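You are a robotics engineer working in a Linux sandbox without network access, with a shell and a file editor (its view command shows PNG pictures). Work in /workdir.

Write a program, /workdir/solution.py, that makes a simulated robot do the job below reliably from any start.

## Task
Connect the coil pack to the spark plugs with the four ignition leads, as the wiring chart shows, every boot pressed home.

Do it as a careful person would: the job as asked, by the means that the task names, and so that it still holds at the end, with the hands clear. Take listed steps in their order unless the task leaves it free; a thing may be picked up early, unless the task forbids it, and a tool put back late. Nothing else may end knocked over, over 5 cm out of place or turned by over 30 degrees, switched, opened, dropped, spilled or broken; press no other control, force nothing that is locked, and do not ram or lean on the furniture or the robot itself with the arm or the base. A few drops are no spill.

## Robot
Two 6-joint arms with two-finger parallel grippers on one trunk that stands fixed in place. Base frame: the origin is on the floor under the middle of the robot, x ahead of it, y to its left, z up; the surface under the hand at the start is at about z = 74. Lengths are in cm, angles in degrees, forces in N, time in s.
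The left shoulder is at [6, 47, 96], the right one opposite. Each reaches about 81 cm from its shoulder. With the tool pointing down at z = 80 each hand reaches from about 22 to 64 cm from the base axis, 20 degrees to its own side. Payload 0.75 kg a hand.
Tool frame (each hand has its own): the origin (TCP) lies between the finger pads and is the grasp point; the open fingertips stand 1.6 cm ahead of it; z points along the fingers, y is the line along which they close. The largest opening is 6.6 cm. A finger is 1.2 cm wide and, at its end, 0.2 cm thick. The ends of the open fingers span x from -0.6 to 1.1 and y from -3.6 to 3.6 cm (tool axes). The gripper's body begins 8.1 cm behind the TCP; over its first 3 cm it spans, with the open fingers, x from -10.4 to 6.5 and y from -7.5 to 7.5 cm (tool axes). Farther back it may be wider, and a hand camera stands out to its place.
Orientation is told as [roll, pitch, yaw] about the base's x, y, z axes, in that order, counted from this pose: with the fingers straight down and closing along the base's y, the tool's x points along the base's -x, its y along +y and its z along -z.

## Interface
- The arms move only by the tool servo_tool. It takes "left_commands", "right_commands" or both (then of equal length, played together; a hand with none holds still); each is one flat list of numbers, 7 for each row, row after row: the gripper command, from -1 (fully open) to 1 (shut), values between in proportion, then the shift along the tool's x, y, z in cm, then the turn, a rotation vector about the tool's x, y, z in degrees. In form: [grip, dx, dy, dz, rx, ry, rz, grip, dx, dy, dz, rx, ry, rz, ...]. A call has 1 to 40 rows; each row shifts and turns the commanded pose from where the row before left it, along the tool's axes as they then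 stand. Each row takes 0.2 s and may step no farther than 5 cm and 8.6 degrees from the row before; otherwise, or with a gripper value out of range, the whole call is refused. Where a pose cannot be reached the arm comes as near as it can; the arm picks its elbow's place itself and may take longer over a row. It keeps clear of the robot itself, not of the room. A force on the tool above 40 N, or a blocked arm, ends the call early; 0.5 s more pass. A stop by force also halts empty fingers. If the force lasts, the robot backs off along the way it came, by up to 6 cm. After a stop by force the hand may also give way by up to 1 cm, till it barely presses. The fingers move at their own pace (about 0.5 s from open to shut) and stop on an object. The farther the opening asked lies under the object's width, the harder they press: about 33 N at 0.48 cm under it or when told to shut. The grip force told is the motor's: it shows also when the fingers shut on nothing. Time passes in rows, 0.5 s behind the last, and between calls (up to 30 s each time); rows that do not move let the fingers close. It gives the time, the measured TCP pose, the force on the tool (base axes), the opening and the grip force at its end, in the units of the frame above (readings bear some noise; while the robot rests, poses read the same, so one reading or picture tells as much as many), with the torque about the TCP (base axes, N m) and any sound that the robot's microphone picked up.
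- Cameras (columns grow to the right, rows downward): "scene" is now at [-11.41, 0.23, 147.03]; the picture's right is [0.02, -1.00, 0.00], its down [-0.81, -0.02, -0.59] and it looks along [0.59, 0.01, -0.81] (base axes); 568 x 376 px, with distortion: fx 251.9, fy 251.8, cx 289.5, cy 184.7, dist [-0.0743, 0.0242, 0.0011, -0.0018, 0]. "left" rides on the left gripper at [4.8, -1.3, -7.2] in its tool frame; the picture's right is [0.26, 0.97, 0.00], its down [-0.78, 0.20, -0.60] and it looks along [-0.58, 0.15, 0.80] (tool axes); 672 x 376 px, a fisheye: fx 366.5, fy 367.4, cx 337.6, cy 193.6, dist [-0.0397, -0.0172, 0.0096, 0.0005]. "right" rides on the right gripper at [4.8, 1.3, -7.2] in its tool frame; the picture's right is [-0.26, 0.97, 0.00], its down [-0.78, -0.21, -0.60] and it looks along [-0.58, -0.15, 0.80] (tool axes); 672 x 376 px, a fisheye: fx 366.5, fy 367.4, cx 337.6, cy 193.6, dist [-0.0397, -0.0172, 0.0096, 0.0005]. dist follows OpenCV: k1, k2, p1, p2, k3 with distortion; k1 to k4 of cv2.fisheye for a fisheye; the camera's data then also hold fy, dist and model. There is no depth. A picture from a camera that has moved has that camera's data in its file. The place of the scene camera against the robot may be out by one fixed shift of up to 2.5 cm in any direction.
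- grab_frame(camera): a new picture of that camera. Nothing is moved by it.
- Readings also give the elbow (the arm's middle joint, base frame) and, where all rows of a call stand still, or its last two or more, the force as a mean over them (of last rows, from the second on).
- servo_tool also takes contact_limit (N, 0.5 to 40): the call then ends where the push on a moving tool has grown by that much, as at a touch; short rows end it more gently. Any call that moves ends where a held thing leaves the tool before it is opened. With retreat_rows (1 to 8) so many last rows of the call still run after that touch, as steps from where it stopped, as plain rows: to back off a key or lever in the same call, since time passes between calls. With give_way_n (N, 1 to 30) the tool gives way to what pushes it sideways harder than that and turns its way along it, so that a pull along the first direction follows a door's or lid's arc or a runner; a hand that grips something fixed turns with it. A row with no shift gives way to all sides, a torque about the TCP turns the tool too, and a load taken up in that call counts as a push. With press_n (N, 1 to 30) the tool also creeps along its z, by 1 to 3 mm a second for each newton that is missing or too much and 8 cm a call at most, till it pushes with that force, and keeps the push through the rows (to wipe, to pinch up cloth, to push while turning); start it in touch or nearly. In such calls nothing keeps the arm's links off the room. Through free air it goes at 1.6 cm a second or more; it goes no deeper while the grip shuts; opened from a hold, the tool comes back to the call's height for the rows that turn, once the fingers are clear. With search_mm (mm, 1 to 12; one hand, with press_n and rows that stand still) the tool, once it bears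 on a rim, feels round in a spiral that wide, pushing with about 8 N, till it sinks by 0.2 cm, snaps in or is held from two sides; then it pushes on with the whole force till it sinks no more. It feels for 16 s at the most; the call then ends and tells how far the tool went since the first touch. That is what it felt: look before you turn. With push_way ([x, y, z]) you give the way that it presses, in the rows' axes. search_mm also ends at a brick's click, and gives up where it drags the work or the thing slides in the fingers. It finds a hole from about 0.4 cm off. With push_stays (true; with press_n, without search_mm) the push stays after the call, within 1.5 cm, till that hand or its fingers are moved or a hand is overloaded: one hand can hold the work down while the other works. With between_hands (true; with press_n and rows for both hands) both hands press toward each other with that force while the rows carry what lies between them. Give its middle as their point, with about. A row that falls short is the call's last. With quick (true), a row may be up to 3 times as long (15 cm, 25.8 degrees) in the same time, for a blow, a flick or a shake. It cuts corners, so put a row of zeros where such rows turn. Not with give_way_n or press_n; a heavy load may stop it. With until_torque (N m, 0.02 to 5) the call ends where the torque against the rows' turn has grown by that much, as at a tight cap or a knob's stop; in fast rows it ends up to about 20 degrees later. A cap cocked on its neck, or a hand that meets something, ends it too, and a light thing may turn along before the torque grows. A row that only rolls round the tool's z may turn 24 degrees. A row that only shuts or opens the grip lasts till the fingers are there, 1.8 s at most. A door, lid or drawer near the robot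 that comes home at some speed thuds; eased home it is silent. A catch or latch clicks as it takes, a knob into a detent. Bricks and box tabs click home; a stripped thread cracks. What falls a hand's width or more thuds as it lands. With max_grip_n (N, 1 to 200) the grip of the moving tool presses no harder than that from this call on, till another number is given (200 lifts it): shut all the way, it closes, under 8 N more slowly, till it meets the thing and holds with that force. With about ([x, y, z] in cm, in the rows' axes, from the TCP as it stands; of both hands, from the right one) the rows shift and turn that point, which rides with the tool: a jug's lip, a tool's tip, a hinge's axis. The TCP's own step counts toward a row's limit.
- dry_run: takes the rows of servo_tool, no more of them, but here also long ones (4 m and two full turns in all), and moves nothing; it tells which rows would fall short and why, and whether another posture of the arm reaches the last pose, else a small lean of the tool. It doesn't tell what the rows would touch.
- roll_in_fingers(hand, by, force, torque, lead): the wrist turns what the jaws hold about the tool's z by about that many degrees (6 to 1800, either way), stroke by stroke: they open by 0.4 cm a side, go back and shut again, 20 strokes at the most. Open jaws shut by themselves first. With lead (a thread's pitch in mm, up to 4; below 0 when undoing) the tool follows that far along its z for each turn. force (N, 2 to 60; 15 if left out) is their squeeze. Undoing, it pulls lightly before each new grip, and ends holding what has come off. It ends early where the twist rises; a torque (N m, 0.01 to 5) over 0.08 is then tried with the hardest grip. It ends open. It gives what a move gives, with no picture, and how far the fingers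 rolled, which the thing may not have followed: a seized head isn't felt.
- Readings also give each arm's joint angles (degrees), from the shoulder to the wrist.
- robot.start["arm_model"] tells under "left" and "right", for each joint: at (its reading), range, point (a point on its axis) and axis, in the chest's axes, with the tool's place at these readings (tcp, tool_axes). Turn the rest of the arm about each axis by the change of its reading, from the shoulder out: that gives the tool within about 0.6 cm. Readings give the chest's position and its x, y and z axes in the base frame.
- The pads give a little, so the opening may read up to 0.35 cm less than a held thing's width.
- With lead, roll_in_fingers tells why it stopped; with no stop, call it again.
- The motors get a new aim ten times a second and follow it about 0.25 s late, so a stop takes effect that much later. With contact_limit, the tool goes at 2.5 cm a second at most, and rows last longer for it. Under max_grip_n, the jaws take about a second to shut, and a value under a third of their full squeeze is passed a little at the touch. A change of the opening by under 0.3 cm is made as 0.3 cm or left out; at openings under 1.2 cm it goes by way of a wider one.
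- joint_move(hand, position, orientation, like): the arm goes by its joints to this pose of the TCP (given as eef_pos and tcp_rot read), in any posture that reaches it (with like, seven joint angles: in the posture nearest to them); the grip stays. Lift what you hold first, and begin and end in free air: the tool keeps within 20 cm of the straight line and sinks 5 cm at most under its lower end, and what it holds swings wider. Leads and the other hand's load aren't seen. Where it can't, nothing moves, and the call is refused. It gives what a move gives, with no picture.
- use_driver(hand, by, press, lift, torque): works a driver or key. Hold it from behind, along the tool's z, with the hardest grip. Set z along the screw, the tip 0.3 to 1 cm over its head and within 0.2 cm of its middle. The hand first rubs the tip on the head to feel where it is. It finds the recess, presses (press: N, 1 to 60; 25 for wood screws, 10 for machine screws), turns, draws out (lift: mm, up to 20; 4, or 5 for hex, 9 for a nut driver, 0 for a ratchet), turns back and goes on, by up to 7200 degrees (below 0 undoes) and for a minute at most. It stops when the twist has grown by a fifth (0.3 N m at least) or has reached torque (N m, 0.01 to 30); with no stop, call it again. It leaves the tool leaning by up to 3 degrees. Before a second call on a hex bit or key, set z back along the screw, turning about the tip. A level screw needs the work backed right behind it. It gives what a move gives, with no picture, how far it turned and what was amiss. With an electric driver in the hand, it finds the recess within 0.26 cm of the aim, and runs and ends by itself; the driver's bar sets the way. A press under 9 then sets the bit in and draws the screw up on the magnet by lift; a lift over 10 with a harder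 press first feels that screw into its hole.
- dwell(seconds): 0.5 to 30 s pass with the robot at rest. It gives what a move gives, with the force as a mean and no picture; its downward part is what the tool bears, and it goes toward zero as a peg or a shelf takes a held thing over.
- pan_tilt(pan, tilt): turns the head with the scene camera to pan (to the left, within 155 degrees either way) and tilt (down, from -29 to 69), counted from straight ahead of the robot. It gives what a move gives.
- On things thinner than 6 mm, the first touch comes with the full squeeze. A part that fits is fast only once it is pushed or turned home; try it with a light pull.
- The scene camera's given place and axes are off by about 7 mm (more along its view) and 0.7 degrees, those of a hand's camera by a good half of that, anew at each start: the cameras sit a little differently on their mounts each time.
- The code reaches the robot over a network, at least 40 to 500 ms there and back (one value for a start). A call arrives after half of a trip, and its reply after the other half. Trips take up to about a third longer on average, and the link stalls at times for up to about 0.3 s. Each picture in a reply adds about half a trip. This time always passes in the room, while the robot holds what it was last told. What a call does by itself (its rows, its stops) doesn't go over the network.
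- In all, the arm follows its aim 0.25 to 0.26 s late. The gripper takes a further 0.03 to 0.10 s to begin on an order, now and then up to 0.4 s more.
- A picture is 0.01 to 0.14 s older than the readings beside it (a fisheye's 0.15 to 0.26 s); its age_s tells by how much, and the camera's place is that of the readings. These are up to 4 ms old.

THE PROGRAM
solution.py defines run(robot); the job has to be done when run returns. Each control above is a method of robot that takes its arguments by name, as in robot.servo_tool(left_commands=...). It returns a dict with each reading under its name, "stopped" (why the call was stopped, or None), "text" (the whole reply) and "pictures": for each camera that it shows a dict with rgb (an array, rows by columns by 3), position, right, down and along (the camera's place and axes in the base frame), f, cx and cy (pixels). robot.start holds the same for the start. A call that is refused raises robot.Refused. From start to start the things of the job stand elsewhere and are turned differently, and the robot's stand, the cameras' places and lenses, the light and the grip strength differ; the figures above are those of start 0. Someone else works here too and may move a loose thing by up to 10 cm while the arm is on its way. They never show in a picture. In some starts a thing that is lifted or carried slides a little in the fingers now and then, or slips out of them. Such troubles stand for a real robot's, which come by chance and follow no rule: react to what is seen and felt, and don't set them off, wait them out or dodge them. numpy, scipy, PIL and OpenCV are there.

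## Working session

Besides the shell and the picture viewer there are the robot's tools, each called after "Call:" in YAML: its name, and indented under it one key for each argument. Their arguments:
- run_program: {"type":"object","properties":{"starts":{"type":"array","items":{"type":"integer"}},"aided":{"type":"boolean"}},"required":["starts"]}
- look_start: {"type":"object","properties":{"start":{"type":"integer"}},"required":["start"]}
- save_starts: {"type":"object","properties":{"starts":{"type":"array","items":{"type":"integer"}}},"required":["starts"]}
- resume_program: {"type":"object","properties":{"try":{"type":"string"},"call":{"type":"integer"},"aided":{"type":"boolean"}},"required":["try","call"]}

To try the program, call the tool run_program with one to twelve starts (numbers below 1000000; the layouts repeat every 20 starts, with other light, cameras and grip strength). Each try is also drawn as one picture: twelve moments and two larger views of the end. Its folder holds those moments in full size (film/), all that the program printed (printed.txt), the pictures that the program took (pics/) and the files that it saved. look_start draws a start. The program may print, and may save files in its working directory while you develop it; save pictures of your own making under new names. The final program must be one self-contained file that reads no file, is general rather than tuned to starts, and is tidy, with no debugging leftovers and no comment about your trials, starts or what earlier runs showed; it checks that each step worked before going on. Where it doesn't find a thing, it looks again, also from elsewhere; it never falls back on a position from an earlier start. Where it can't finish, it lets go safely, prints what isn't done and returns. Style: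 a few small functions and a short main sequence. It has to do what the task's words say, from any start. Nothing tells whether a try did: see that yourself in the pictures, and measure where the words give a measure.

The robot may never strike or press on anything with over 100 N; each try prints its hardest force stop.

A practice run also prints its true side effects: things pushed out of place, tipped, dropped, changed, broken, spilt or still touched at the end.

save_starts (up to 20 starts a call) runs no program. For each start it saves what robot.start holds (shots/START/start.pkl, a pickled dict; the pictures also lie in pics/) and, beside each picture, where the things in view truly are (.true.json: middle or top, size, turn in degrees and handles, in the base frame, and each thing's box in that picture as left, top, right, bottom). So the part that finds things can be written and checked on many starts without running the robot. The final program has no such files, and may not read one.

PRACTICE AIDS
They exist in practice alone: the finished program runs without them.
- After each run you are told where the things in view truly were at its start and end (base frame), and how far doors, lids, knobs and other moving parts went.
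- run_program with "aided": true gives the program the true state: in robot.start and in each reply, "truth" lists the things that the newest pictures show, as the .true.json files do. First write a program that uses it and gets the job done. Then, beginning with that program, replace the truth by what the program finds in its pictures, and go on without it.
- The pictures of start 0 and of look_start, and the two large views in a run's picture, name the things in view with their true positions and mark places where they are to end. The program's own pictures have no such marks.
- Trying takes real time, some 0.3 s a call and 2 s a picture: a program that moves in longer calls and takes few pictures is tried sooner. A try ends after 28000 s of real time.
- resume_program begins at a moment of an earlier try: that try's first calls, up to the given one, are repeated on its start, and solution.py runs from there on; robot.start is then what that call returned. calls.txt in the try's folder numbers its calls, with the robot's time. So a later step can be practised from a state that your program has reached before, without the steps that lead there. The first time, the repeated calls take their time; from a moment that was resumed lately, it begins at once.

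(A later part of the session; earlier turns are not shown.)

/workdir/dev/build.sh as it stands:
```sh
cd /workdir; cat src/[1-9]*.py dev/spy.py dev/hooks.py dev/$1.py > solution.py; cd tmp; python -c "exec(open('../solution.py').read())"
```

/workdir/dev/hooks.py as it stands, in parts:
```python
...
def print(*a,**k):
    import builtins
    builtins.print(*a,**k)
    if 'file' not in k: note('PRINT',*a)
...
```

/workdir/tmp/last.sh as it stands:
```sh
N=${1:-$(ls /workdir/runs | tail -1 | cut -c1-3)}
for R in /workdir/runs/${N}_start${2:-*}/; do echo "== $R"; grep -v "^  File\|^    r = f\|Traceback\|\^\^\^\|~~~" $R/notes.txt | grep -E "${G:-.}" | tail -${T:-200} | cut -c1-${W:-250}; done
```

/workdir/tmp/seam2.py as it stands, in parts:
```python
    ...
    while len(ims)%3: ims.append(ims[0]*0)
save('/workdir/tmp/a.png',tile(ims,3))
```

```bash
cd /workdir && W=170 G='bear|CAUGHT|STEP|PRINT|wiring|END|call|CRASH|survey' sh tmp/last.sh 049
```

```text
== /workdir/runs/049_start4/
#205 t0 c1 STEP 3 False ['2', 'D']
#236 t518 c21  survey 10 [black [ 41.  -27.5  75.2] [-1.    0.05 -0.  ] s0.83 -> None n37 top76] False
#236 t518 c21  survey 10 [black [ 29.  -41.6  75.2] [-1.    0.09  0.  ] s0.78 -> grey [ 32.  -46.7  74.7] [-0.99  0.1  -0.01] s0.59 n37 top75] False
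#245 t539 c23  CAUGHT
#251 t554 c24  bear [-0.36 -0.24 -0.55] [2.3, -1.3, -5.6] 6.61 [([74.6, -15.2, 87.6], -97.0, 2)]
#256 t559 c24  bear [ 0.1   0.06 -0.  ] [-4.9, -1.8, -1.3] 6.61 [([74.8, -15.1, 87.6], -97.0, 2)]
#261 t564 c24  bear [-0.08 -0.09 -0.19] [7.9, 1.4, -1.6] 6.61 [([74.7, -15.1, 87.5], -97.0, 1)]
#266 t569 c24  bear [-0.19  0.26 -0.08] [-3.1, -0.1, -2.0] 6.61 [([73.9, -17.1, 87.6], -95.0, 2)]
#271 t575 c24  bear [-0.13  0.19 -0.1 ] [-7.2, 0.7, -1.2] 6.61 [([73.0, -19.5, 87.6], -93.0, 2)]
#276 t581 c24  bear [-0.25  0.18 -0.18] [-0.7, 0.9, -4.7] 6.61 [([71.8, -21.9, 87.5], -91.0, 2)]
#283 t596 c24  bear [-0.14  0.02 -0.12] [-8.1, -1.3, 2.3] 5.81 [([71.3, -21.7, 87.6], -90.0, 1)]
#290 t607 c24  bear [-0.2   0.05 -0.18] [5.0, 2.0, 0.1] 5.51 [([71.0, -21.6, 87.5], -89.0, 1)]
#297 t617 c24  bear [ 0.09 -0.1   0.07] [-4.5, -0.5, 0.5] 5.47 [([70.9, -21.6, 87.6], -88.0, 1)]
#304 t628 c24  bear [-0.09  0.16 -0.08] [-6.9, -0.7, 2.3] 4.71 [([70.6, -20.5, 87.4], -89.0, 0)]
#311 t638 c24  bear [-0.06  0.46  0.03] [4.4, 2.5, 1.3] 3.91 [([70.6, -20.5, 87.5], -89.0, 1)]
#318 t649 c24  bear [-0.01  0.37  0.06] [1.9, 3.1, 8.3] 3.15 [([70.5, -20.7, 87.5], -89.0, 1)]
#325 t659 c24  bear [0.01 0.26 0.08] [-9.0, 1.7, 10.1] 2.39 [([70.5, -20.6, 87.5], -89.0, 1)]
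#332 t670 c24  bear [0.13 0.   0.17] [-6.1, 0.5, 9.8] 0.65 [([70.6, -20.2, 87.4], -89.0, 1)]
#339 t681 c25  bear [-0.06  0.11  0.02] [2.1, -0.4, -5.2] 0.65 [([70.3, -20.5, 87.3], -89.0, 0)]
#345 t695 c25  bear [ 0.06 -0.07  0.06] [-1.9, 0.2, -1.9] 0.65 [([70.3, -20.5, 87.4], -89.0, 0)]
#351 t708 c25  bear [ 0.07 -0.    0.28] [1.8, 0.5, -4.5] 0.65 [([70.1, -20.6, 87.4], -90.0, 1)]
#356 t721 c25  bear [ 0.19 -0.06  0.07] [0.7, 0.5, -2.1] 0.65 [([70.1, -20.6, 87.4], -90.0, 0)]
#361 t734 c25  bear [0.06 0.01 0.16] [1.9, 0.6, -3.3] 0.65 [([70.1, -20.6, 87.4], -90.0, 0)]
#366 t746 c25  bear [0.27 0.06 0.2 ] [1.9, 1.6, 0.5] 0.65 [([70.1, -20.6, 87.4], -90.0, 0)]
#372 t760 c25  bear [0.1  0.03 0.07] [-4.0, 0.3, 3.6] 0.65 [([70.1, -20.6, 87.3], -90.0, 0)]
#388 t801 c26 wiring {'1': 'B', '2': 'D', '3': 'C', '4': 'A'} 16 engine [53.04 -4.75] chart [ 60.55 -20.22] 0.0
#388 t801 c26 STEP 3 False ['2', 'D']
#421 t889 c46  survey 26 [black [ 30.3 -40.2  75.2] [-0.86  0.51  0.01] s0.89 -> grey [ 31.8 -45.4  74.7] [-0.83  0.56  0.01] s0.60 n37 top75] False
#421 t889 c46  survey 26 [black [ 41.8 -45.5  74.7] [-0.94 -0.34 -0.07] s0.84 -> None n37 top75] False
#430 t908 c47  CAUGHT
#436 t922 c48  bear [ 0.   -0.02  0.01] [9.9, 0.0, -6.6] 6.61 [([70.2, -20.6, 87.3], -90.0, 0)]
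#441 t928 c48  bear [-0.09 -0.11 -0.35] [11.3, 0.0, -6.0] 6.61 [([70.2, -20.2, 87.3], -90.0, 0)]
#446 t933 c48  bear [-0.17 -0.07 -0.38] [-1.0, -1.2, -1.4] 6.61 [([70.4, -19.8, 87.4], -90.0, 1)]
#451 t938 c48  bear [-0.05 -0.18 -0.11] [0.6, 0.8, -5.6] 6.61 [([70.4, -19.8, 87.4], -90.0, 0)]
#453 t939 c48  bear [ 0.02  0.13 -0.03] [2.2, 1.3, 1.4] 6.61 [([70.4, -19.8, 87.4], -90.0, 0)]
#458 t944 c49  bear [-0.1  -0.19 -0.19] [-3.8, 0.2, -2.0] 6.61 [([70.4, -19.8, 87.4], -90.0, 0)]
#463 t952 c49  bear [-0.06  0.06 -0.09] [-2.9, 1.5, 3.0] 5.4 [([70.5, -19.8, 87.4], -90.0, 1)]
#464 t955 c49    call servo_tool {} {'stopped': 'stopped in row 2 (right hand): the held thing left the tool; the commanded pose is now the measured one'} 
#468 t959 c49    call servo_tool {} {'stopped': 'stopped in row 1 (right hand): the held thing left the tool; the commanded pose is now the measured one'} 
#471 t964 c49  bear [ 0.02 -0.17 -0.05] [4.0, -0.3, 3.2] 4.18 [([70.7, -20.6, 87.4], -88.0, 1)]
#477 t974 c49  bear [-0.08  0.08 -0.04] [6.2, 1.4, -1.5] 3.04 [([70.5, -20.5, 87.4], -89.0, 1)]
#484 t985 c49  bear [-0.12  0.01 -0.01] [-7.2, 0.5, 5.0] 2.05 [([70.4, -20.7, 87.4], -89.0, 1)]
#489 t994 c49  bear [-0.04  0.03  0.08] [10.8, 1.0, -0.3] 1.41 [([70.2, -20.9, 87.4], -89.0, 1)]
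#493 t1001 c49  bear [ 0.02 -0.01  0.04] [-8.0, 1.1, 9.5] 1.37 [([70.3, -20.8, 87.4], -89.0, 1)]
#497 t1008 c50  bear [0.04 0.03 0.06] [-3.8, -0.7, 4.0] 1.41 [([70.3, -20.9, 87.4], -89.0, 1)]
#500 t1018 c50  bear [0.03 0.01 0.06] [-0.7, -0.8, 3.9] 1.37 [([70.2, -20.9, 87.4], -89.0, 1)]
#504 t1030 c50  bear [-0.12 -0.04  0.11] [7.4, 0.7, 0.1] 1.41 [([69.9, -21.2, 87.4], -91.0, 0)]
#510 t1043 c50  bear [0.06 0.03 0.1 ] [4.9, 0.0, 0.1] 1.25 [([70.3, -20.7, 87.4], -89.0, 1)]
#515 t1056 c50  bear [-0.06  0.02  0.1 ] [8.4, 1.4, 0.1] 1.33 [([70.0, -21.1, 87.4], -91.0, 0)]
#519 t1068 c50  bear [0.15 0.03 0.05] [-10.2, 0.2, 10.7] 1.22 [([70.3, -20.7, 87.4], -89.0, 1)]
#524 t1080 c51  bear [ 0.01 -0.01  0.09] [-5.3, 0.0, 4.0] 1.33 [([70.0, -21.2, 87.4], -91.0, 0)]
#540 t1120 c52 wiring {'1': 'B', '2': 'D', '3': 'C', '4': 'A'} 32 engine [53.04 -4.75] chart [ 60.54 -20.62] -1.0
#540 t1120 c52 STEP 3 False ['2', 'D']
#571 t1186 c72  survey 42 [black [ 43.9 -48.8  75.1] [-0.89 -0.45 -0.01] s0.85 -> None n37 top75] False
#571 t1186 c72  survey 42 [black [ 30.6 -40.   75.1] [-0.82  0.57 -0.01] s0.67 -> grey [ 31.6 -45.3  74.7] [-0.8  0.6  0. ] s0.52 n37 top75] True
#580 t1203 c73  CAUGHT
#587 t1221 c74  bear [ 0.02  0.03 -0.17] [-2.9, 0.4, -4.2] 6.61 [([70.2, -21.1, 87.3], -90.0, 0)]
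#589 t1223 c74  bear [-0.07 -0.06 -0.08] [-2.6, -1.3, 1.7] 6.61 [([70.2, -21.1, 87.4], -90.0, 1)]
#594 t1228 c74  bear [ 0.38 -0.19  0.47] [-1.0, -0.6, 18.5] 6.61 [([70.2, -21.1, 87.3], -90.0, 0)]
#599 t1233 c74  bear [ 0.36 -0.11  0.42] [4.1, -2.0, 14.6] 6.61 [([70.1, -21.1, 87.3], -90.0, 0)]
#604 t1238 c74  bear [ 0.26 -0.23  0.22] [-9.5, -4.4, 14.7] 6.61 [([70.2, -21.1, 87.3], -90.0, 0)]
#609 t1243 c75  bear [ 0.15 -0.11  0.23] [3.2, -0.4, 7.0] 6.61 [([70.2, -21.1, 87.3], -90.0, 0)]
#616 t1253 c75  bear [ 0.2  -0.02  0.23] [-1.5, 0.9, 13.6] 5.4 [([70.4, -21.0, 87.3], -90.0, 0)]
#623 t1264 c75  bear [0.14 0.19 0.24] [3.2, 2.0, 9.9] 4.22 [([70.3, -20.8, 87.3], -89.0, 0)]
#630 t1274 c75  bear [0.16 0.23 0.19] [0.3, 2.6, 10.2] 3.04 [([70.3, -20.7, 87.3], -89.0, 0)]
#637 t1285 c76  bear [-0.28 -0.23 -0.4 ] [-6.8, 0.1, 5.5] 1.82 [([70.4, -20.7, 87.4], -90.0, 1)]
#644 t1296 c76  bear [-0.04 -0.06  0.04] [-0.7, -0.6, -4.4] 0.57 [([70.2, -20.3, 87.4], -90.0, 0)]
#648 t1302 c76  bear [-0.15 -0.05 -0.15] [3.0, -0.3, 3.3] 0.57 [([70.2, -20.4, 87.4], -90.0, 0)]
#652 t1314 c76  bear [ 0.12 -0.06  0.05] [-4.7, 0.4, 2.8] 0.57 [([70.3, -20.4, 87.4], -90.0, 1)]
#658 t1328 c77  bear [ 0.15 -0.    0.22] [1.4, -0.1, -3.5] 0.57 [([70.0, -20.4, 87.4], -91.0, 0)]
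#664 t1342 c77  bear [-0.26 -0.05 -0.3 ] [6.1, -0.1, -4.0] 0.57 [([70.1, -20.4, 87.4], -91.0, 0)]
#669 t1355 c77  bear [ 0.   -0.07  0.13] [4.1, -0.4, -5.0] 0.57 [([70.0, -20.4, 87.4], -91.0, 0)]
#675 t1369 c78  bear [ 0.17 -0.03  0.04] [-0.5, -1.2, -1.3] 0.57 [([70.1, -20.4, 87.4], -90.0, 0)]
#681 t1382 c78  bear [ 0.14 -0.07  0.22] [1.0, 0.4, -5.1] 0.57 [([70.0, -20.4, 87.4], -91.0, 0)]
#697 t1423 c79 wiring {'1': 'B', '2': 'D', '3': 'C', '4': 'A'} 48 engine [53.04 -4.75] chart [ 60.55 -19.94] -1.0
#697 t1423 c79 STEP 3 False ['2', 'D']
#729 t1501 c98  survey 58 [black [ 42.2 -46.8  74.7] [-0.87 -0.48 -0.09] s0.91 -> None n37 top75] False
#729 t1501 c98  survey 58 [black [ 30.8 -40.   75.2] [-0.8   0.6   0.02] s0.85 -> grey [ 31.6 -45.1  74.7] [-0.76  0.65  0.02] s0.71 n37 top75] False
#738 t1525 c99  CAUGHT
#745 t1543 c100  bear [ 0.07  0.07 -0.08] [1.1, 0.9, -5.3] 6.61 [([70.3, -20.5, 87.4], -90.0, 1)]
#750 t1548 c100  bear [-0.13 -0.14 -0.23] [-6.0, -3.9, -2.4] 6.61 [([70.1, -20.4, 87.4], -90.0, 0)]
#755 t1553 c100  bear [ 0.38 -0.24  0.44] [-1.4, -4.3, 17.6] 6.61 [([70.1, -20.4, 87.4], -90.0, 0)]
#760 t1558 c101  bear [ 0.22 -0.08  0.33] [11.5, 0.9, 9.0] 6.61 [([70.2, -20.4, 87.3], -90.0, 0)]
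#765 t1564 c101  bear [0.2  0.24 0.32] [0.7, 2.6, 10.6] 6.57 [([70.2, -20.4, 87.3], -90.0, 0)]
#770 t1569 c101  bear [0.12 0.56 0.3 ] [9.9, 3.5, 8.3] 6.57 [([70.2, -20.5, 87.3], -90.0, 0)]
#777 t1579 c101  bear [0.04 0.55 0.23] [-11.0, 1.3, 14.9] 5.32 [([70.4, -20.5, 87.4], -90.0, 0)]
#784 t1590 c102  bear [0.12 0.61 0.23] [-1.0, 4.2, 13.1] 4.18 [([70.6, -20.5, 87.4], -90.0, 1)]
#791 t1601 c102  bear [0.14 0.5  0.26] [7.9, 3.6, 9.2] 2.93 [([70.7, -20.6, 87.4], -90.0, 1)]
#798 t1611 c102  bear [0.11 0.39 0.31] [6.1, 3.3, 10.1] 1.75 [([70.7, -20.9, 87.4], -91.0, 1)]
#805 t1622 c103  bear [0.11 0.36 0.27] [5.7, 2.4, 6.9] 0.0 [([70.7, -21.4, 87.3], -93.0, 0)]
#812 t1632 c103  bear [0.16 0.35 0.24] [2.8, 2.5, 12.5] 0.0 [([70.8, -21.4, 87.4], -93.0, 1)]
#818 t1646 c103  bear [0.13 0.34 0.29] [5.5, 3.8, 10.4] 0.0 [([71.0, -21.4, 87.4], -93.0, 1)]
#824 t1660 c104  bear [0.18 0.14 0.3 ] [0.8, 3.2, 10.1] 0.0 [([71.0, -22.0, 87.4], -95.0, 1)]
#830 t1674 c104  bear [0.17 0.16 0.22] [-2.4, 0.8, 13.9] 0.0 [([70.9, -21.7, 87.4], -94.0, 1)]
#836 t1688 c104  bear [0.07 0.05 0.29] [8.6, 1.5, 7.6] 0.0 [([71.6, -22.6, 87.4], -98.0, 1)]
#842 t1702 c105  bear [0.22 0.1  0.23] [-2.1, -0.3, 13.1] 0.0 [([71.4, -22.1, 87.3], -96.0, 0)]
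#848 t1716 c105  bear [ 0.15 -0.01  0.28] [8.1, 0.9, 8.7] 0.0 [([71.4, -22.3, 87.4], -96.0, 1)]
#864 t1758 c107 wiring {'1': 'B', '2': 'D', '3': 'C', '4': 'A'} 64 engine [53.04 -4.75] chart [ 62.23 -20.53] -7.0
#864 t1758 c107 STEP 3 False ['2', 'D']
#895 t1833 c126  survey 74 [black [ 31.1 -39.6  75.3] [-0.74  0.67  0.01] s0.95 -> grey [ 31.3 -44.6  74.8] [-0.67  0.74  0.02] s0.74 n37 top75] False
#895 t1833 c126  survey 74 [black [ 39.3 -41.4  74.5] [-0.97 -0.21 -0.12] s0.90 -> None n37 top76] False
#905 t1859 c128  CAUGHT
#911 t1870 c128  bear [ 0.06  0.01 -0.09] [2.2, 0.6, -4.0] 6.57 [([71.9, -22.2, 87.5], -96.0, 1)]
#916 t1875 c129  bear [-0.24 -0.09 -0.26] [3.1, -0.3, -4.2] 6.61 [([71.9, -22.1, 87.5], -97.0, 1)]
#921 t1880 c129  bear [ 0.4  -0.32  0.47] [-2.4, -2.7, 20.2] 6.61 [([71.6, -22.3, 87.6], -96.0, 1)]
#926 t1885 c129  bear [ 0.37 -0.1   0.46] [2.1, -1.2, 13.1] 6.57 [([71.6, -22.4, 87.7], -97.0, 1)]
#931 t1890 c130  bear [0.26 0.01 0.5 ] [-7.4, 0.8, 16.3] 6.57 [([72.2, -23.0, 87.3], -99.0, 0)]
#936 t1896 c130  bear [0.35 0.21 0.46] [-5.8, 0.2, 17.4] 6.54 [([72.0, -22.8, 87.3], -99.0, 0)]
#943 t1906 c131  bear [0.3  0.16 0.53] [6.6, 2.6, 11.6] 5.36 [([72.3, -23.2, 87.6], -99.0, 1)]
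#950 t1917 c131  bear [0.27 0.37 0.46] [1.6, 3.5, 14.4] 4.1 [([72.3, -23.0, 87.6], -99.0, 1)]
#957 t1928 c131  bear [0.25 0.4  0.43] [7.2, 3.7, 14.1] 2.89 [([72.6, -23.4, 87.6], -101.0, 1)]
#964 t1940 c132  bear [-0.23 -0.3  -0.38] [-8.4, 0.4, 9.5] 1.71 [([73.5, -23.8, 87.5], -103.0, 1)]
#971 t1955 c132  bear [-0.09 -0.14 -0.01] [0.1, 0.8, -6.5] 0.53 [([73.7, -23.6, 87.8], -104.0, 1)]
#978 t1965 c133  bear [ 0.05 -0.06 -0.18] [6.5, -0.9, -7.1] 0.53 [([73.7, -23.6, 87.7], -104.0, 1)]
#984 t1979 c133  bear [ 0.04 -0.11 -0.01] [1.4, -1.1, -5.4] 0.57 [([73.8, -23.6, 87.8], -104.0, 1)]
#990 t1993 c134  bear [-0.07  0.06  0.02] [1.8, -1.3, -7.0] 0.57 [([73.5, -23.6, 87.8], -105.0, 1)]
#996 t2007 c134  bear [-0.16 -0.07 -0.15] [0.5, -1.8, -3.6] 0.57 [([73.9, -23.8, 87.7], -104.0, 1)]
#1002 t2021 c134  bear [-0.05  0.06  0.13] [-1.3, -2.1, -5.4] 0.57 [([73.7, -23.6, 87.8], -105.0, 2)]
#1008 t2036 c135  bear [-0.2  -0.   -0.24] [4.7, -0.3, -4.4] 0.53 [([74.1, -24.0, 87.6], -105.0, 1)]
#1014 t2050 c135  bear [0.06 0.   0.16] [1.0, 1.1, -5.1] 0.57 [([73.8, -23.8, 87.8], -105.0, 2)]
#1030 t2090 c137 wiring {'1': 'B', '2': 'D', '3': 'C', '4': 'A'} 80 engine [53.04 -4.75] chart [ 65.09 -20.84] -16.0
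#1030 t2090 c137 END ['2', 'D']
```

```bash
cd /workdir && ls runs | tail -4 && python - <<'E'
import cv2,numpy as np
im=cv2.imread('runs/049_start4/sheet.png');print(im.shape)
t=[im[r*230:(r+1)*230,c*370:(c+1)*370] for r in range(im.shape[0]//230) for c in range(4)]
def sheet(idx,name):
    ims=[]
    for i in idx:
        a=t[i].copy();cv2.putText(a,str(i),(5,20),0,.7,(0,0,255),2);ims.append(a)
    ims+=[ims[0]*0]*(-len(ims)%4)
    cv2.imwrite(name,np.vstack([np.hstack(ims[i:i+4]) for i in range(0,len(ims),4)]))
sheet([0,2,5,7,9,11,12,13,14,20,21,23,27,29,30,31,34,38,39,41],'tmp/a.png')
sheet([42,44,47,48,49,56,57,59,62,66,67,68,75,77,80,85,86,93],'tmp/b.png')
E
```

```text
046_start13
047_start13
048_start13
049_start4
(5520, 1480, 3)
```

View /workdir/tmp/a.png

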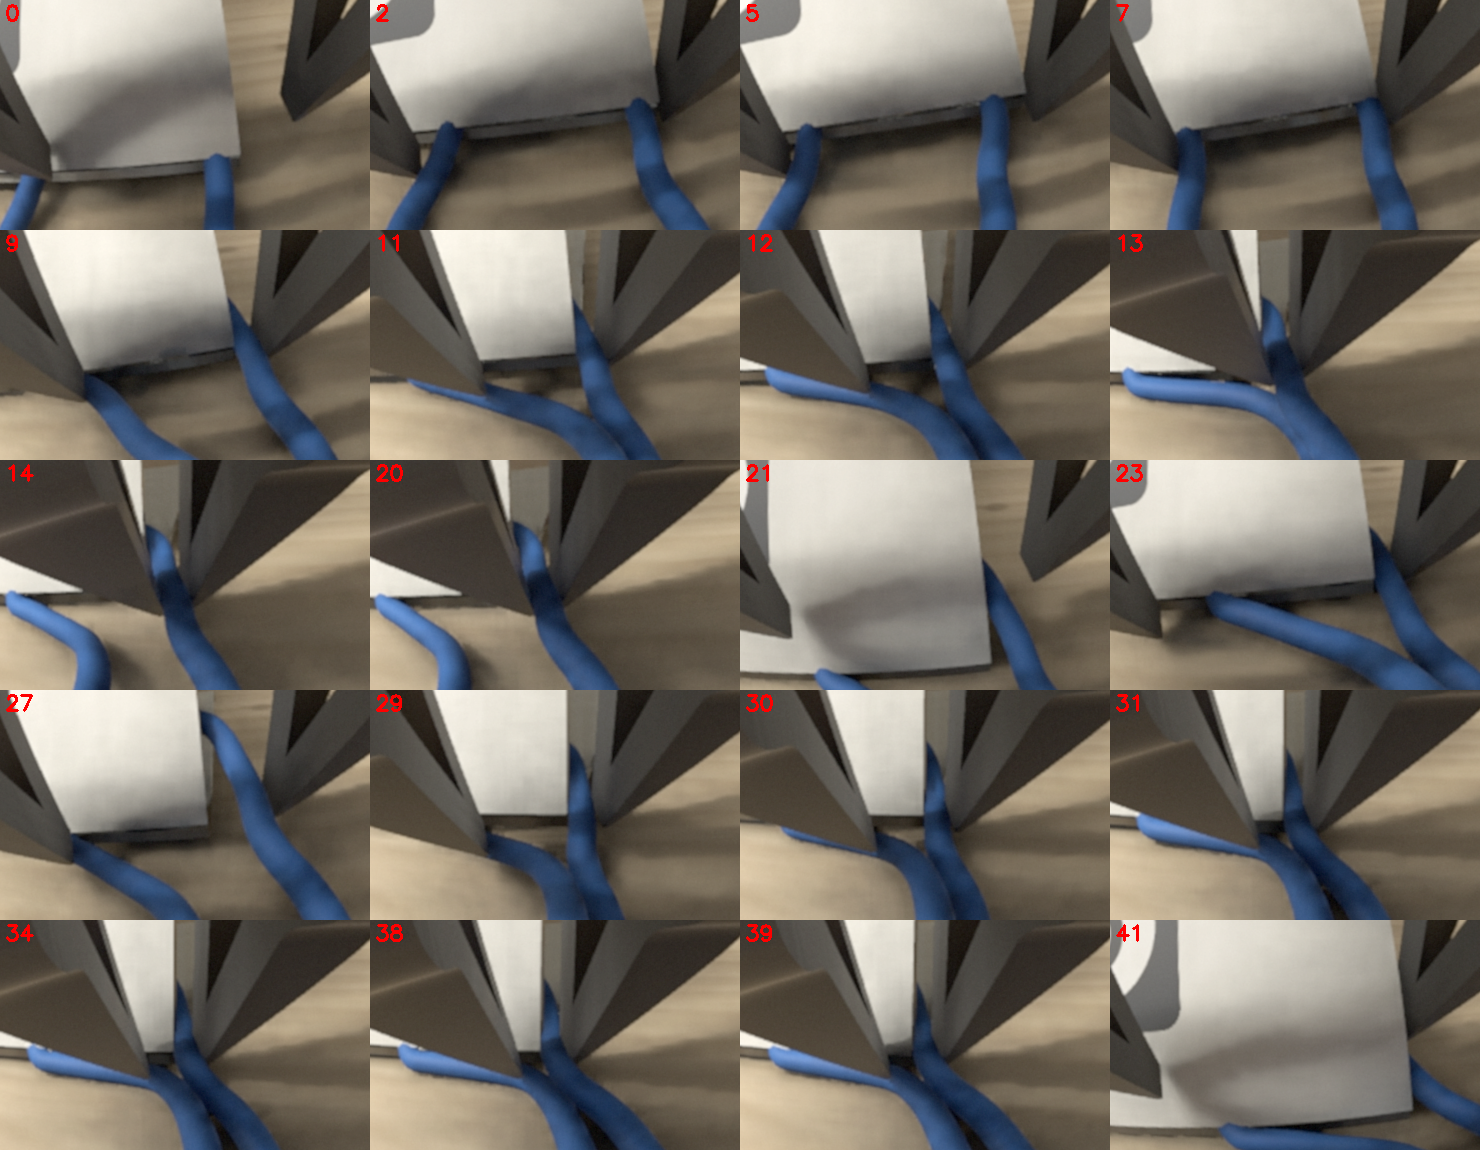

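View /workdir/tmp/b.png

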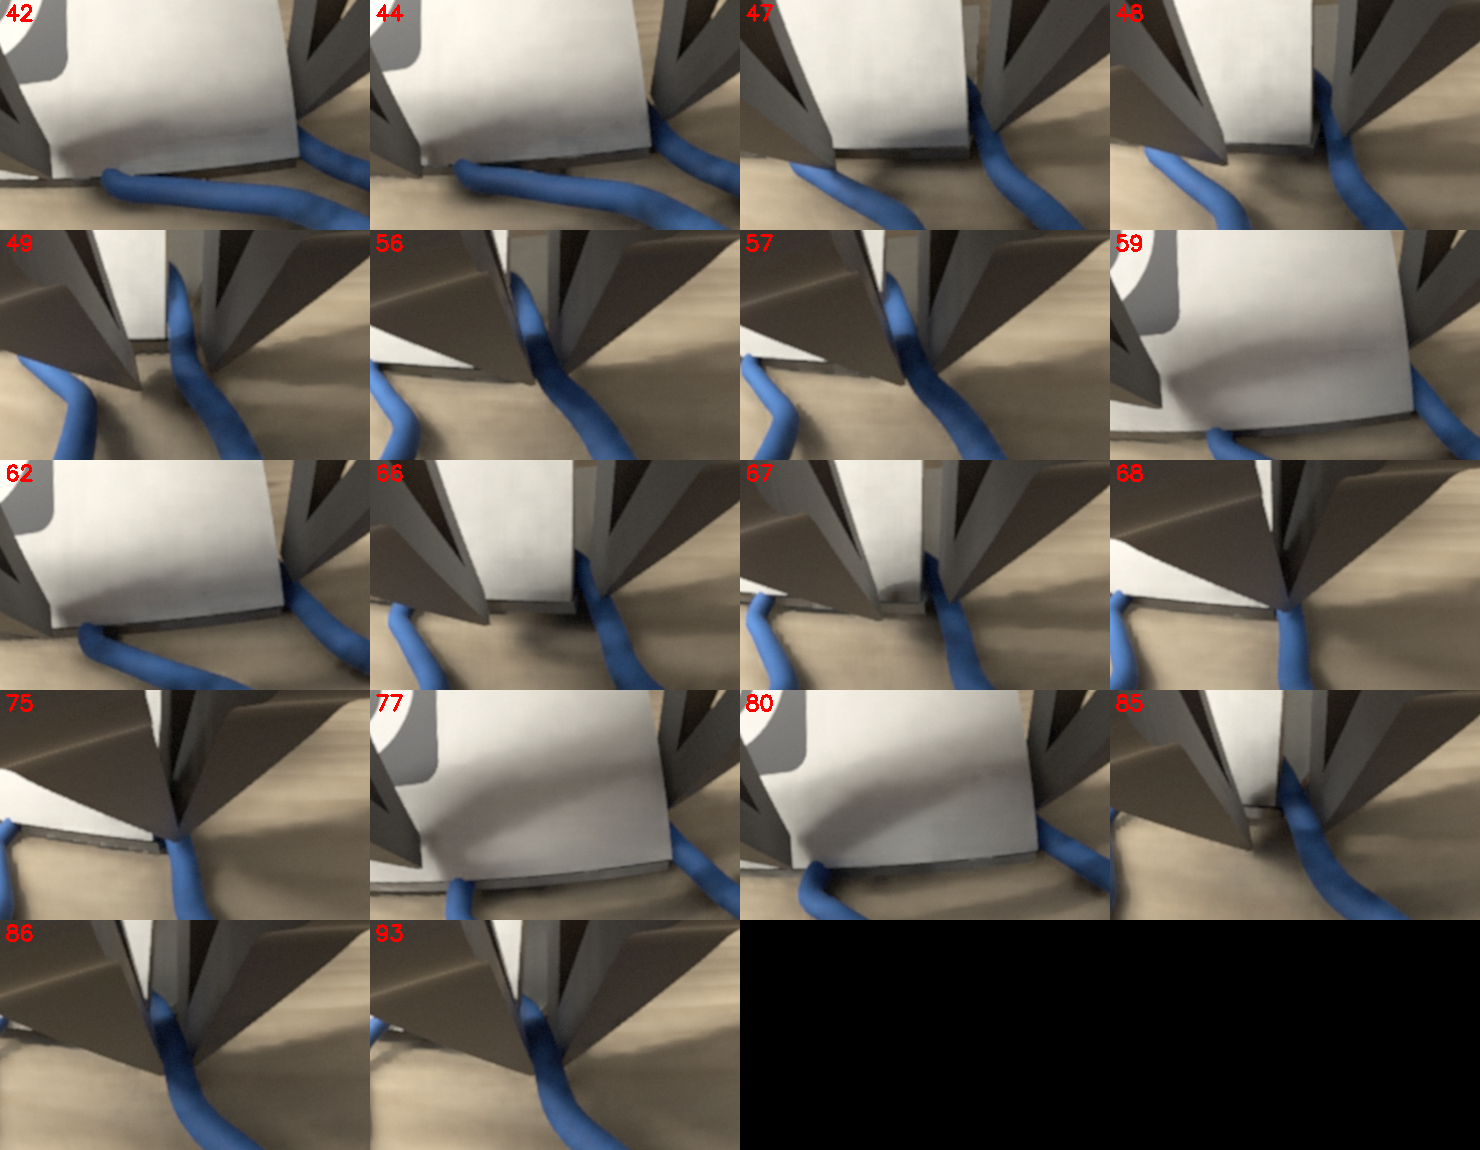

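```bash
cd /workdir && cp -r src old/src6 && sh dev/build.sh full && wc -l solution.py
```

```text
1914 solution.py
```

Call:
run_program:
  starts: [20,26,33,31,27,32]
  aided: true

```text
start 20: the program ran to its end; ended at 1725 s after 768 calls; force stops 0; side effects: none; picture: runs/050_start20/film.png
truly, at the start (base frame, cm): blue ignition lead middle [43.3, 34.2, 74.8]; long black boot middle [32.1, 41.9, 75.3], turned -114.0 degrees; short grey boot middle [31.6, 36.1, 74.9], turned -112.0 degrees; blue ignition lead middle [42.9, 29.6, 74.8]; long black boot middle [29.6, 31.4, 75.3], turned -87.0 degrees; short grey boot middle [31.4, 26.8, 74.8], turned -88.0 degrees; blue ignition lead middle [43.0, -22.0, 74.6]; long black boot middle [29.5, -23.5, 75.3], turned -74.0 degrees; short grey boot middle [32.7, -27.6, 74.8], turned -74.0 degrees; blue ignition lead middle [35.9, -32.2, 74.6]; long black boot middle [22.7, -29.2, 75.3], turned -93.0 degrees; short grey boot middle [24.4, -34.1, 74.8], turned -93.0 degrees; wiring chart middle [62.4, -4.7, 87.3], turned -92.0 degrees
truly, at the end (base frame, cm): blue ignition lead middle [36.9, 5.9, 92.1]; long black boot middle [43.0, 10.5, 80.2], turned 159.0 degrees; short grey boot middle [30.5, 1.8, 80.8], turned 107.0 degrees; blue ignition lead middle [36.2, -0.1, 92.1]; long black boot middle [43.0, 3.5, 80.3], turned -74.0 degrees; short grey boot middle [30.5, -5.4, 80.8], turned -77.0 degrees; blue ignition lead middle [36.0, -2.4, 90.7]; long black boot middle [43.0, -10.5, 80.2], turned 22.0 degrees; short grey boot middle [30.5, 5.4, 80.8], turned -93.0 degrees; blue ignition lead middle [36.1, -0.5, 91.5]; long black boot middle [43.0, -3.5, 80.2], turned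 18.0 degrees; short grey boot middle [30.5, -1.8, 80.8], turned 31.0 degrees

start 26: the program ran to its end; ended at 1651 s after 775 calls; force stops 0; side effects: none; picture: runs/050_start26/film.png
truly, at the start (base frame, cm): blue ignition lead middle [41.4, 31.1, 74.6]; long black boot middle [27.9, 30.8, 75.3], turned -78.0 degrees; short grey boot middle [30.7, 26.5, 74.8], turned -79.0 degrees; blue ignition lead middle [46.0, 19.4, 74.6]; long black boot middle [32.8, 22.2, 75.3], turned -91.0 degrees; short grey boot middle [34.5, 17.3, 74.8], turned -92.0 degrees; blue ignition lead middle [37.7, -32.8, 75.0]; long black boot middle [25.0, -27.9, 75.2], turned -101.0 degrees; short grey boot middle [26.2, -32.1, 74.9], turned -106.0 degrees; blue ignition lead middle [42.1, -38.0, 74.8]; long black boot middle [31.0, -45.7, 75.3], turned -46.0 degrees; short grey boot middle [35.4, -47.4, 74.8], turned -48.0 degrees
truly, at the end (base frame, cm): blue ignition lead middle [36.3, -5.3, 92.3]; long black boot middle [43.0, -1.5, 80.2], turned -109.0 degrees; short grey boot middle [30.5, -10.4, 80.8], turned -93.0 degrees; blue ignition lead middle [36.8, 1.2, 92.3]; long black boot middle [43.0, 5.5, 80.2], turned -158.0 degrees; short grey boot middle [30.5, -3.2, 80.8], turned 109.0 degrees; blue ignition lead middle [35.6, -7.5, 90.6]; long black boot middle [43.0, -15.5, 80.2], turned 24.0 degrees; short grey boot middle [30.5, 0.4, 80.8], turned -117.0 degrees; blue ignition lead middle [36.6, -5.8, 92.2]; long black boot middle [43.0, -8.5, 80.2], turned -35.0 degrees; short grey boot middle [30.5, -6.8, 80.8], turned -169.0 degrees

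start 33: the program ran to its end; ended at 1615 s after 850 calls; force stops 0; side effects: none; picture: runs/050_start33/film.png
truly, at the start (base frame, cm): blue ignition lead middle [54.7, 50.9, 74.6]; long black boot middle [41.5, 47.7, 75.3], turned -66.0 degrees; short grey boot middle [45.1, 44.1, 74.8], turned -67.0 degrees; blue ignition lead middle [56.5, 29.2, 74.8]; long black boot middle [43.2, 31.1, 75.3], turned -86.0 degrees; short grey boot middle [45.0, 26.3, 74.8], turned -88.0 degrees; blue ignition lead middle [43.3, -21.7, 74.6]; long black boot middle [29.9, -19.6, 75.3], turned -89.0 degrees; short grey boot middle [31.9, -24.4, 74.8], turned -89.0 degrees; blue ignition lead middle [56.0, -36.8, 74.6]; long black boot middle [44.4, -29.7, 75.3], turned -111.0 degrees; short grey boot middle [44.5, -34.9, 74.8], turned -112.0 degrees
truly, at the end (base frame, cm): blue ignition lead middle [41.3, 5.3, 92.2]; long black boot middle [48.0, 8.5, 80.2], turned -110.0 degrees; short grey boot middle [35.5, -0.4, 80.8], turned -110.0 degrees; blue ignition lead middle [42.0, 10.4, 92.4]; long black boot middle [48.0, 15.5, 80.2], turned -161.0 degrees; short grey boot middle [35.5, 6.8, 80.8], turned 163.0 degrees; blue ignition lead middle [40.9, 3.7, 91.8]; long black boot middle [48.0, 1.5, 80.2], turned -15.0 degrees; short grey boot middle [35.5, 3.2, 80.8], turned -108.0 degrees; blue ignition lead middle [40.9, 2.6, 90.9]; long black boot middle [48.0, -5.5, 80.2], turned -13.0 degrees; short grey boot middle [35.5, 10.4, 80.8], turned -104.0 degrees

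start 31: the program ran to its end; ended at 1804 s after 773 calls; force stops 1, the hardest at 48 N; side effects: none; picture: runs/050_start31/film.png
truly, at the start (base frame, cm): blue ignition lead middle [52.4, 25.8, 74.6]; long black boot middle [40.3, 31.9, 75.3], turned -107.0 degrees; short grey boot middle [40.8, 26.8, 74.8], turned -107.0 degrees; blue ignition lead middle [39.3, 21.8, 74.6]; long black boot middle [25.7, 21.0, 75.3], turned -74.0 degrees; short grey boot middle [28.8, 16.9, 74.8], turned -74.0 degrees; blue ignition lead middle [53.6, -37.7, 74.6]; long black boot middle [42.4, -29.9, 75.3], turned -114.0 degrees; short grey boot middle [42.1, -35.3, 75.1], turned -114.0 degrees; blue ignition lead middle [42.5, -36.5, 74.6]; long black boot middle [29.3, -39.5, 75.3], turned -67.0 degrees; short grey boot middle [32.9, -43.2, 74.8], turned -67.0 degrees
truly, at the end (base frame, cm): blue ignition lead middle [41.7, -4.5, 92.3]; long black boot middle [48.0, -1.5, 80.2], turned -119.0 degrees; short grey boot middle [35.5, -10.4, 81.0], turned -106.0 degrees; blue ignition lead middle [41.6, 1.1, 92.3]; long black boot middle [48.0, 5.5, 80.2], turned -163.0 degrees; short grey boot middle [35.5, -3.2, 80.8], turned 139.0 degrees; blue ignition lead middle [40.5, -6.2, 91.2]; long black boot middle [48.0, -8.5, 80.2], turned 28.0 degrees; short grey boot middle [35.5, -6.8, 80.8], turned -111.0 degrees; blue ignition lead middle [41.0, -7.1, 90.7]; long black boot middle [48.0, -15.5, 80.2], turned 22.0 degrees; short grey boot middle [35.5, 0.4, 80.8], turned -110.0 degrees
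Setback: the right arm was stopped (stopped in row 5 (right hand): the force on the tool passed its limit at 48 N (the readings are from after the stop); the commanded pose is now the measured one)

start 27: the program ran to its end; ended at 1391 s after 691 calls; force stops 0; side effects: none; picture: runs/050_start27/film.png
truly, at the start (base frame, cm): blue ignition lead middle [47.7, 41.2, 74.6]; long black boot middle [34.2, 40.5, 75.3], turned -77.0 degrees; short grey boot middle [37.1, 36.2, 74.8], turned -77.0 degrees; blue ignition lead middle [44.7, 27.0, 74.6]; long black boot middle [31.3, 29.4, 75.3], turned -90.0 degrees; short grey boot middle [33.2, 24.6, 74.8], turned -90.0 degrees; blue ignition lead middle [45.5, -24.6, 74.6]; long black boot middle [32.3, -22.0, 75.3], turned -90.0 degrees; short grey boot middle [33.9, -27.0, 74.8], turned -90.0 degrees; blue ignition lead middle [48.1, -34.3, 74.6]; long black boot middle [34.5, -34.8, 75.3], turned -78.0 degrees; short grey boot middle [37.5, -38.9, 74.8], turned -79.0 degrees; wiring chart middle [67.8, -1.9, 87.3], turned -101.0 degrees
truly, at the end (base frame, cm): blue ignition lead middle [36.6, 9.3, 91.7]; long black boot middle [43.0, 15.5, 80.2], turned 143.0 degrees; short grey boot middle [30.5, 6.8, 80.8], turned 143.0 degrees; blue ignition lead middle [36.2, 4.0, 92.2]; long black boot middle [43.0, 8.5, 80.2], turned -66.0 degrees; short grey boot middle [30.5, -0.4, 80.8], turned -56.0 degrees; blue ignition lead middle [36.2, 3.7, 91.7]; long black boot middle [43.0, 1.5, 80.2], turned 15.0 degrees; short grey boot middle [30.5, 3.2, 80.8], turned 34.0 degrees; blue ignition lead middle [37.6, 3.7, 91.4]; long black boot middle [43.0, -5.5, 80.2], turned 23.0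 degrees; short grey boot middle [30.5, 10.4, 80.8], turned 54.0 degrees

start 32: the program ran to its end; ended at 1323 s after 671 calls; force stops 0; side effects: none; picture: runs/050_start32/film.png
truly, at the start (base frame, cm): blue ignition lead middle [50.2, 35.9, 74.6]; long black boot middle [36.8, 38.3, 75.3], turned -90.0 degrees; short grey boot middle [38.7, 33.5, 74.8], turned -90.0 degrees; blue ignition lead middle [44.7, 28.6, 74.6]; long black boot middle [31.2, 28.4, 75.3], turned -79.0 degrees; short grey boot middle [33.9, 24.1, 74.8], turned -79.0 degrees; blue ignition lead middle [43.6, -30.9, 74.6]; long black boot middle [32.8, -22.6, 75.3], turned -118.0 degrees; short grey boot middle [32.3, -27.7, 74.8], turned -118.0 degrees; blue ignition lead middle [46.5, -41.1, 74.6]; long black boot middle [33.7, -36.6, 75.3], turned -99.0 degrees; short grey boot middle [34.8, -41.7, 74.8], turned -99.0 degrees
truly, at the end (base frame, cm): blue ignition lead middle [46.8, 6.2, 92.3]; long black boot middle [53.0, 10.5, 80.2], turned -159.0 degrees; short grey boot middle [40.5, 1.8, 80.8], turned 117.0 degrees; blue ignition lead middle [46.3, 0.3, 92.2]; long black boot middle [53.0, 3.5, 80.2], turned -113.0 degrees; short grey boot middle [40.5, -5.4, 80.8], turned -114.0 degrees; blue ignition lead middle [46.0, -2.5, 91.1]; long black boot middle [53.0, -10.5, 80.2], turned -34.0 degrees; short grey boot middle [40.5, 5.4, 80.8], turned -114.0 degrees; blue ignition lead middle [45.8, -1.3, 91.7]; long black boot middle [53.0, -3.5, 80.2], turned -16.0 degrees; short grey boot middle [40.5, -1.8, 80.8], turned -102.0 degrees
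```

```bash
cd /workdir && W=150 G='STEP|PRINT|END|CRASH|CAP|UNTWIST|MOVE_|CAUGHT' sh tmp/last.sh 050
```

```text
== /workdir/runs/050_start20/
#58 t118 c8 STEP 2 False []
#77 t153 c22  UNTWIST
#90 t184 c22 STEP 2 False []
#109 t219 c36  UNTWIST
#123 t256 c37 STEP 2 False []
#209 t456 c61 STEP 2 False ['2']
#268 t571 c71 STEP 3 False ['2', 'D']
#360 t787 c103 STEP 3 False ['2', '3', 'D']
#438 t933 c120 STEP 1 False ['2', '3', 'C', 'D']
#530 t1159 c155 STEP 1 False ['1', '2', '3', 'C', 'D']
#592 t1305 c173 STEP 4 False ['1', '2', '3', 'B', 'C', 'D']
#699 t1565 c215 STEP 4 False ['1', '2', '3', '4', 'B', 'C', 'D']
#768 t1725 c236 END ['1', '2', '3', '4', 'A', 'B', 'C', 'D']
== /workdir/runs/050_start26/
#58 t114 c8 STEP 2 False []
#139 t291 c33 STEP 2 False ['2']
#199 t397 c44 STEP 3 False ['2', 'D']
#218 t434 c56  UNTWIST
#249 t512 c62 STEP 3 False ['2', 'D']
#268 t549 c76  UNTWIST
#303 t633 c83 STEP 3 False ['2', 'D']
#397 t838 c118 STEP 3 False ['2', '3', 'D']
#469 t980 c132 STEP 1 False ['2', '3', 'C', 'D']
#556 t1164 c163 STEP 1 False ['1', '2', '3', 'C', 'D']
#616 t1284 c178 STEP 4 False ['1', '2', '3', 'B', 'C', 'D']
#712 t1513 c213 STEP 4 False ['1', '2', '3', '4', 'B', 'C', 'D']
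#775 t1651 c233 END ['1', '2', '3', '4', 'A', 'B', 'C', 'D']
== /workdir/runs/050_start27/
#58 t105 c8 STEP 2 False []
#147 t275 c34 STEP 2 False ['2']
#203 t378 c45 STEP 3 False ['2', 'D']
#297 t583 c79 STEP 3 False ['2', '3', 'D']
#360 t696 c94 STEP 1 False ['2', '3', 'C', 'D']
#456 t922 c131 STEP 1 False ['1', '2', '3', 'C', 'D']
#516 t1030 c149 STEP 4 False ['1', '2', '3', 'B', 'C', 'D']
#624 t1264 c191 STEP 4 False ['1', '2', '3', '4', 'B', 'C', 'D']
#691 t1391 c210 END ['1', '2', '3', '4', 'A', 'B', 'C', 'D']
== /workdir/runs/050_start31/
#58 t129 c8 STEP 2 False []
#79 t184 c24  UNTWIST
#98 t229 c25 STEP 2 False []
#187 t445 c51 STEP 2 False ['2']
#252 t586 c60 STEP 3 False ['2', 'D']
#341 t792 c89 STEP 3 False ['2', '3', 'D']
#356 t816 c91 PRINT Setback: the right arm was stopped (stopped in row 5 (right hand): the force on the tool passed its limit at 48 N (the readings ar
#397 t916 c108 STEP 3 False ['2', '3', 'D']
#467 t1068 c121 STEP 1 False ['2', '3', 'C', 'D']
#551 t1286 c154 STEP 1 False ['1', '2', '3', 'C', 'D']
#610 t1419 c171 STEP 4 False ['1', '2', '3', 'B', 'C', 'D']
#711 t1662 c206 STEP 4 False ['1', '2', '3', '4', 'B', 'C', 'D']
#773 t1803 c226 END ['1', '2', '3', '4', 'A', 'B', 'C', 'D']
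== /workdir/runs/050_start32/
#58 t108 c8 STEP 2 False []
#146 t290 c39 STEP 2 False ['2']
#210 t399 c48 STEP 3 False ['2', 'D']
#297 t581 c76 STEP 3 False ['2', '3', 'D']
#357 t688 c88 STEP 1 False ['2', '3', 'C', 'D']
#439 t862 c118 STEP 1 False ['1', '2', '3', 'C', 'D']
#498 t979 c137 STEP 4 False ['1', '2', '3', 'B', 'C', 'D']
#599 t1195 c175 STEP 4 False ['1', '2', '3', '4', 'B', 'C', 'D']
#671 t1323 c194 END ['1', '2', '3', '4', 'A', 'B', 'C', 'D']
== /workdir/runs/050_start33/
#58 t111 c8 STEP 2 False []
#98 t182 c27  CAUGHT
#220 t378 c29 STEP 2 False []
#303 t549 c55 STEP 2 False ['2']
#368 t657 c65 STEP 3 False ['2', 'D']
#454 t836 c95 STEP 3 False ['2', '3', 'D']
#519 t960 c109 STEP 1 False ['2', '3', 'C', 'D']
#607 t1144 c138 STEP 1 False ['1', '2', '3', 'C', 'D']
#667 t1251 c154 STEP 4 False ['1', '2', '3', 'B', 'C', 'D']
#776 t1486 c193 STEP 4 False ['1', '2', '3', '4', 'B', 'C', 'D']
#850 t1615 c213 END ['1', '2', '3', '4', 'A', 'B', 'C', 'D']
```

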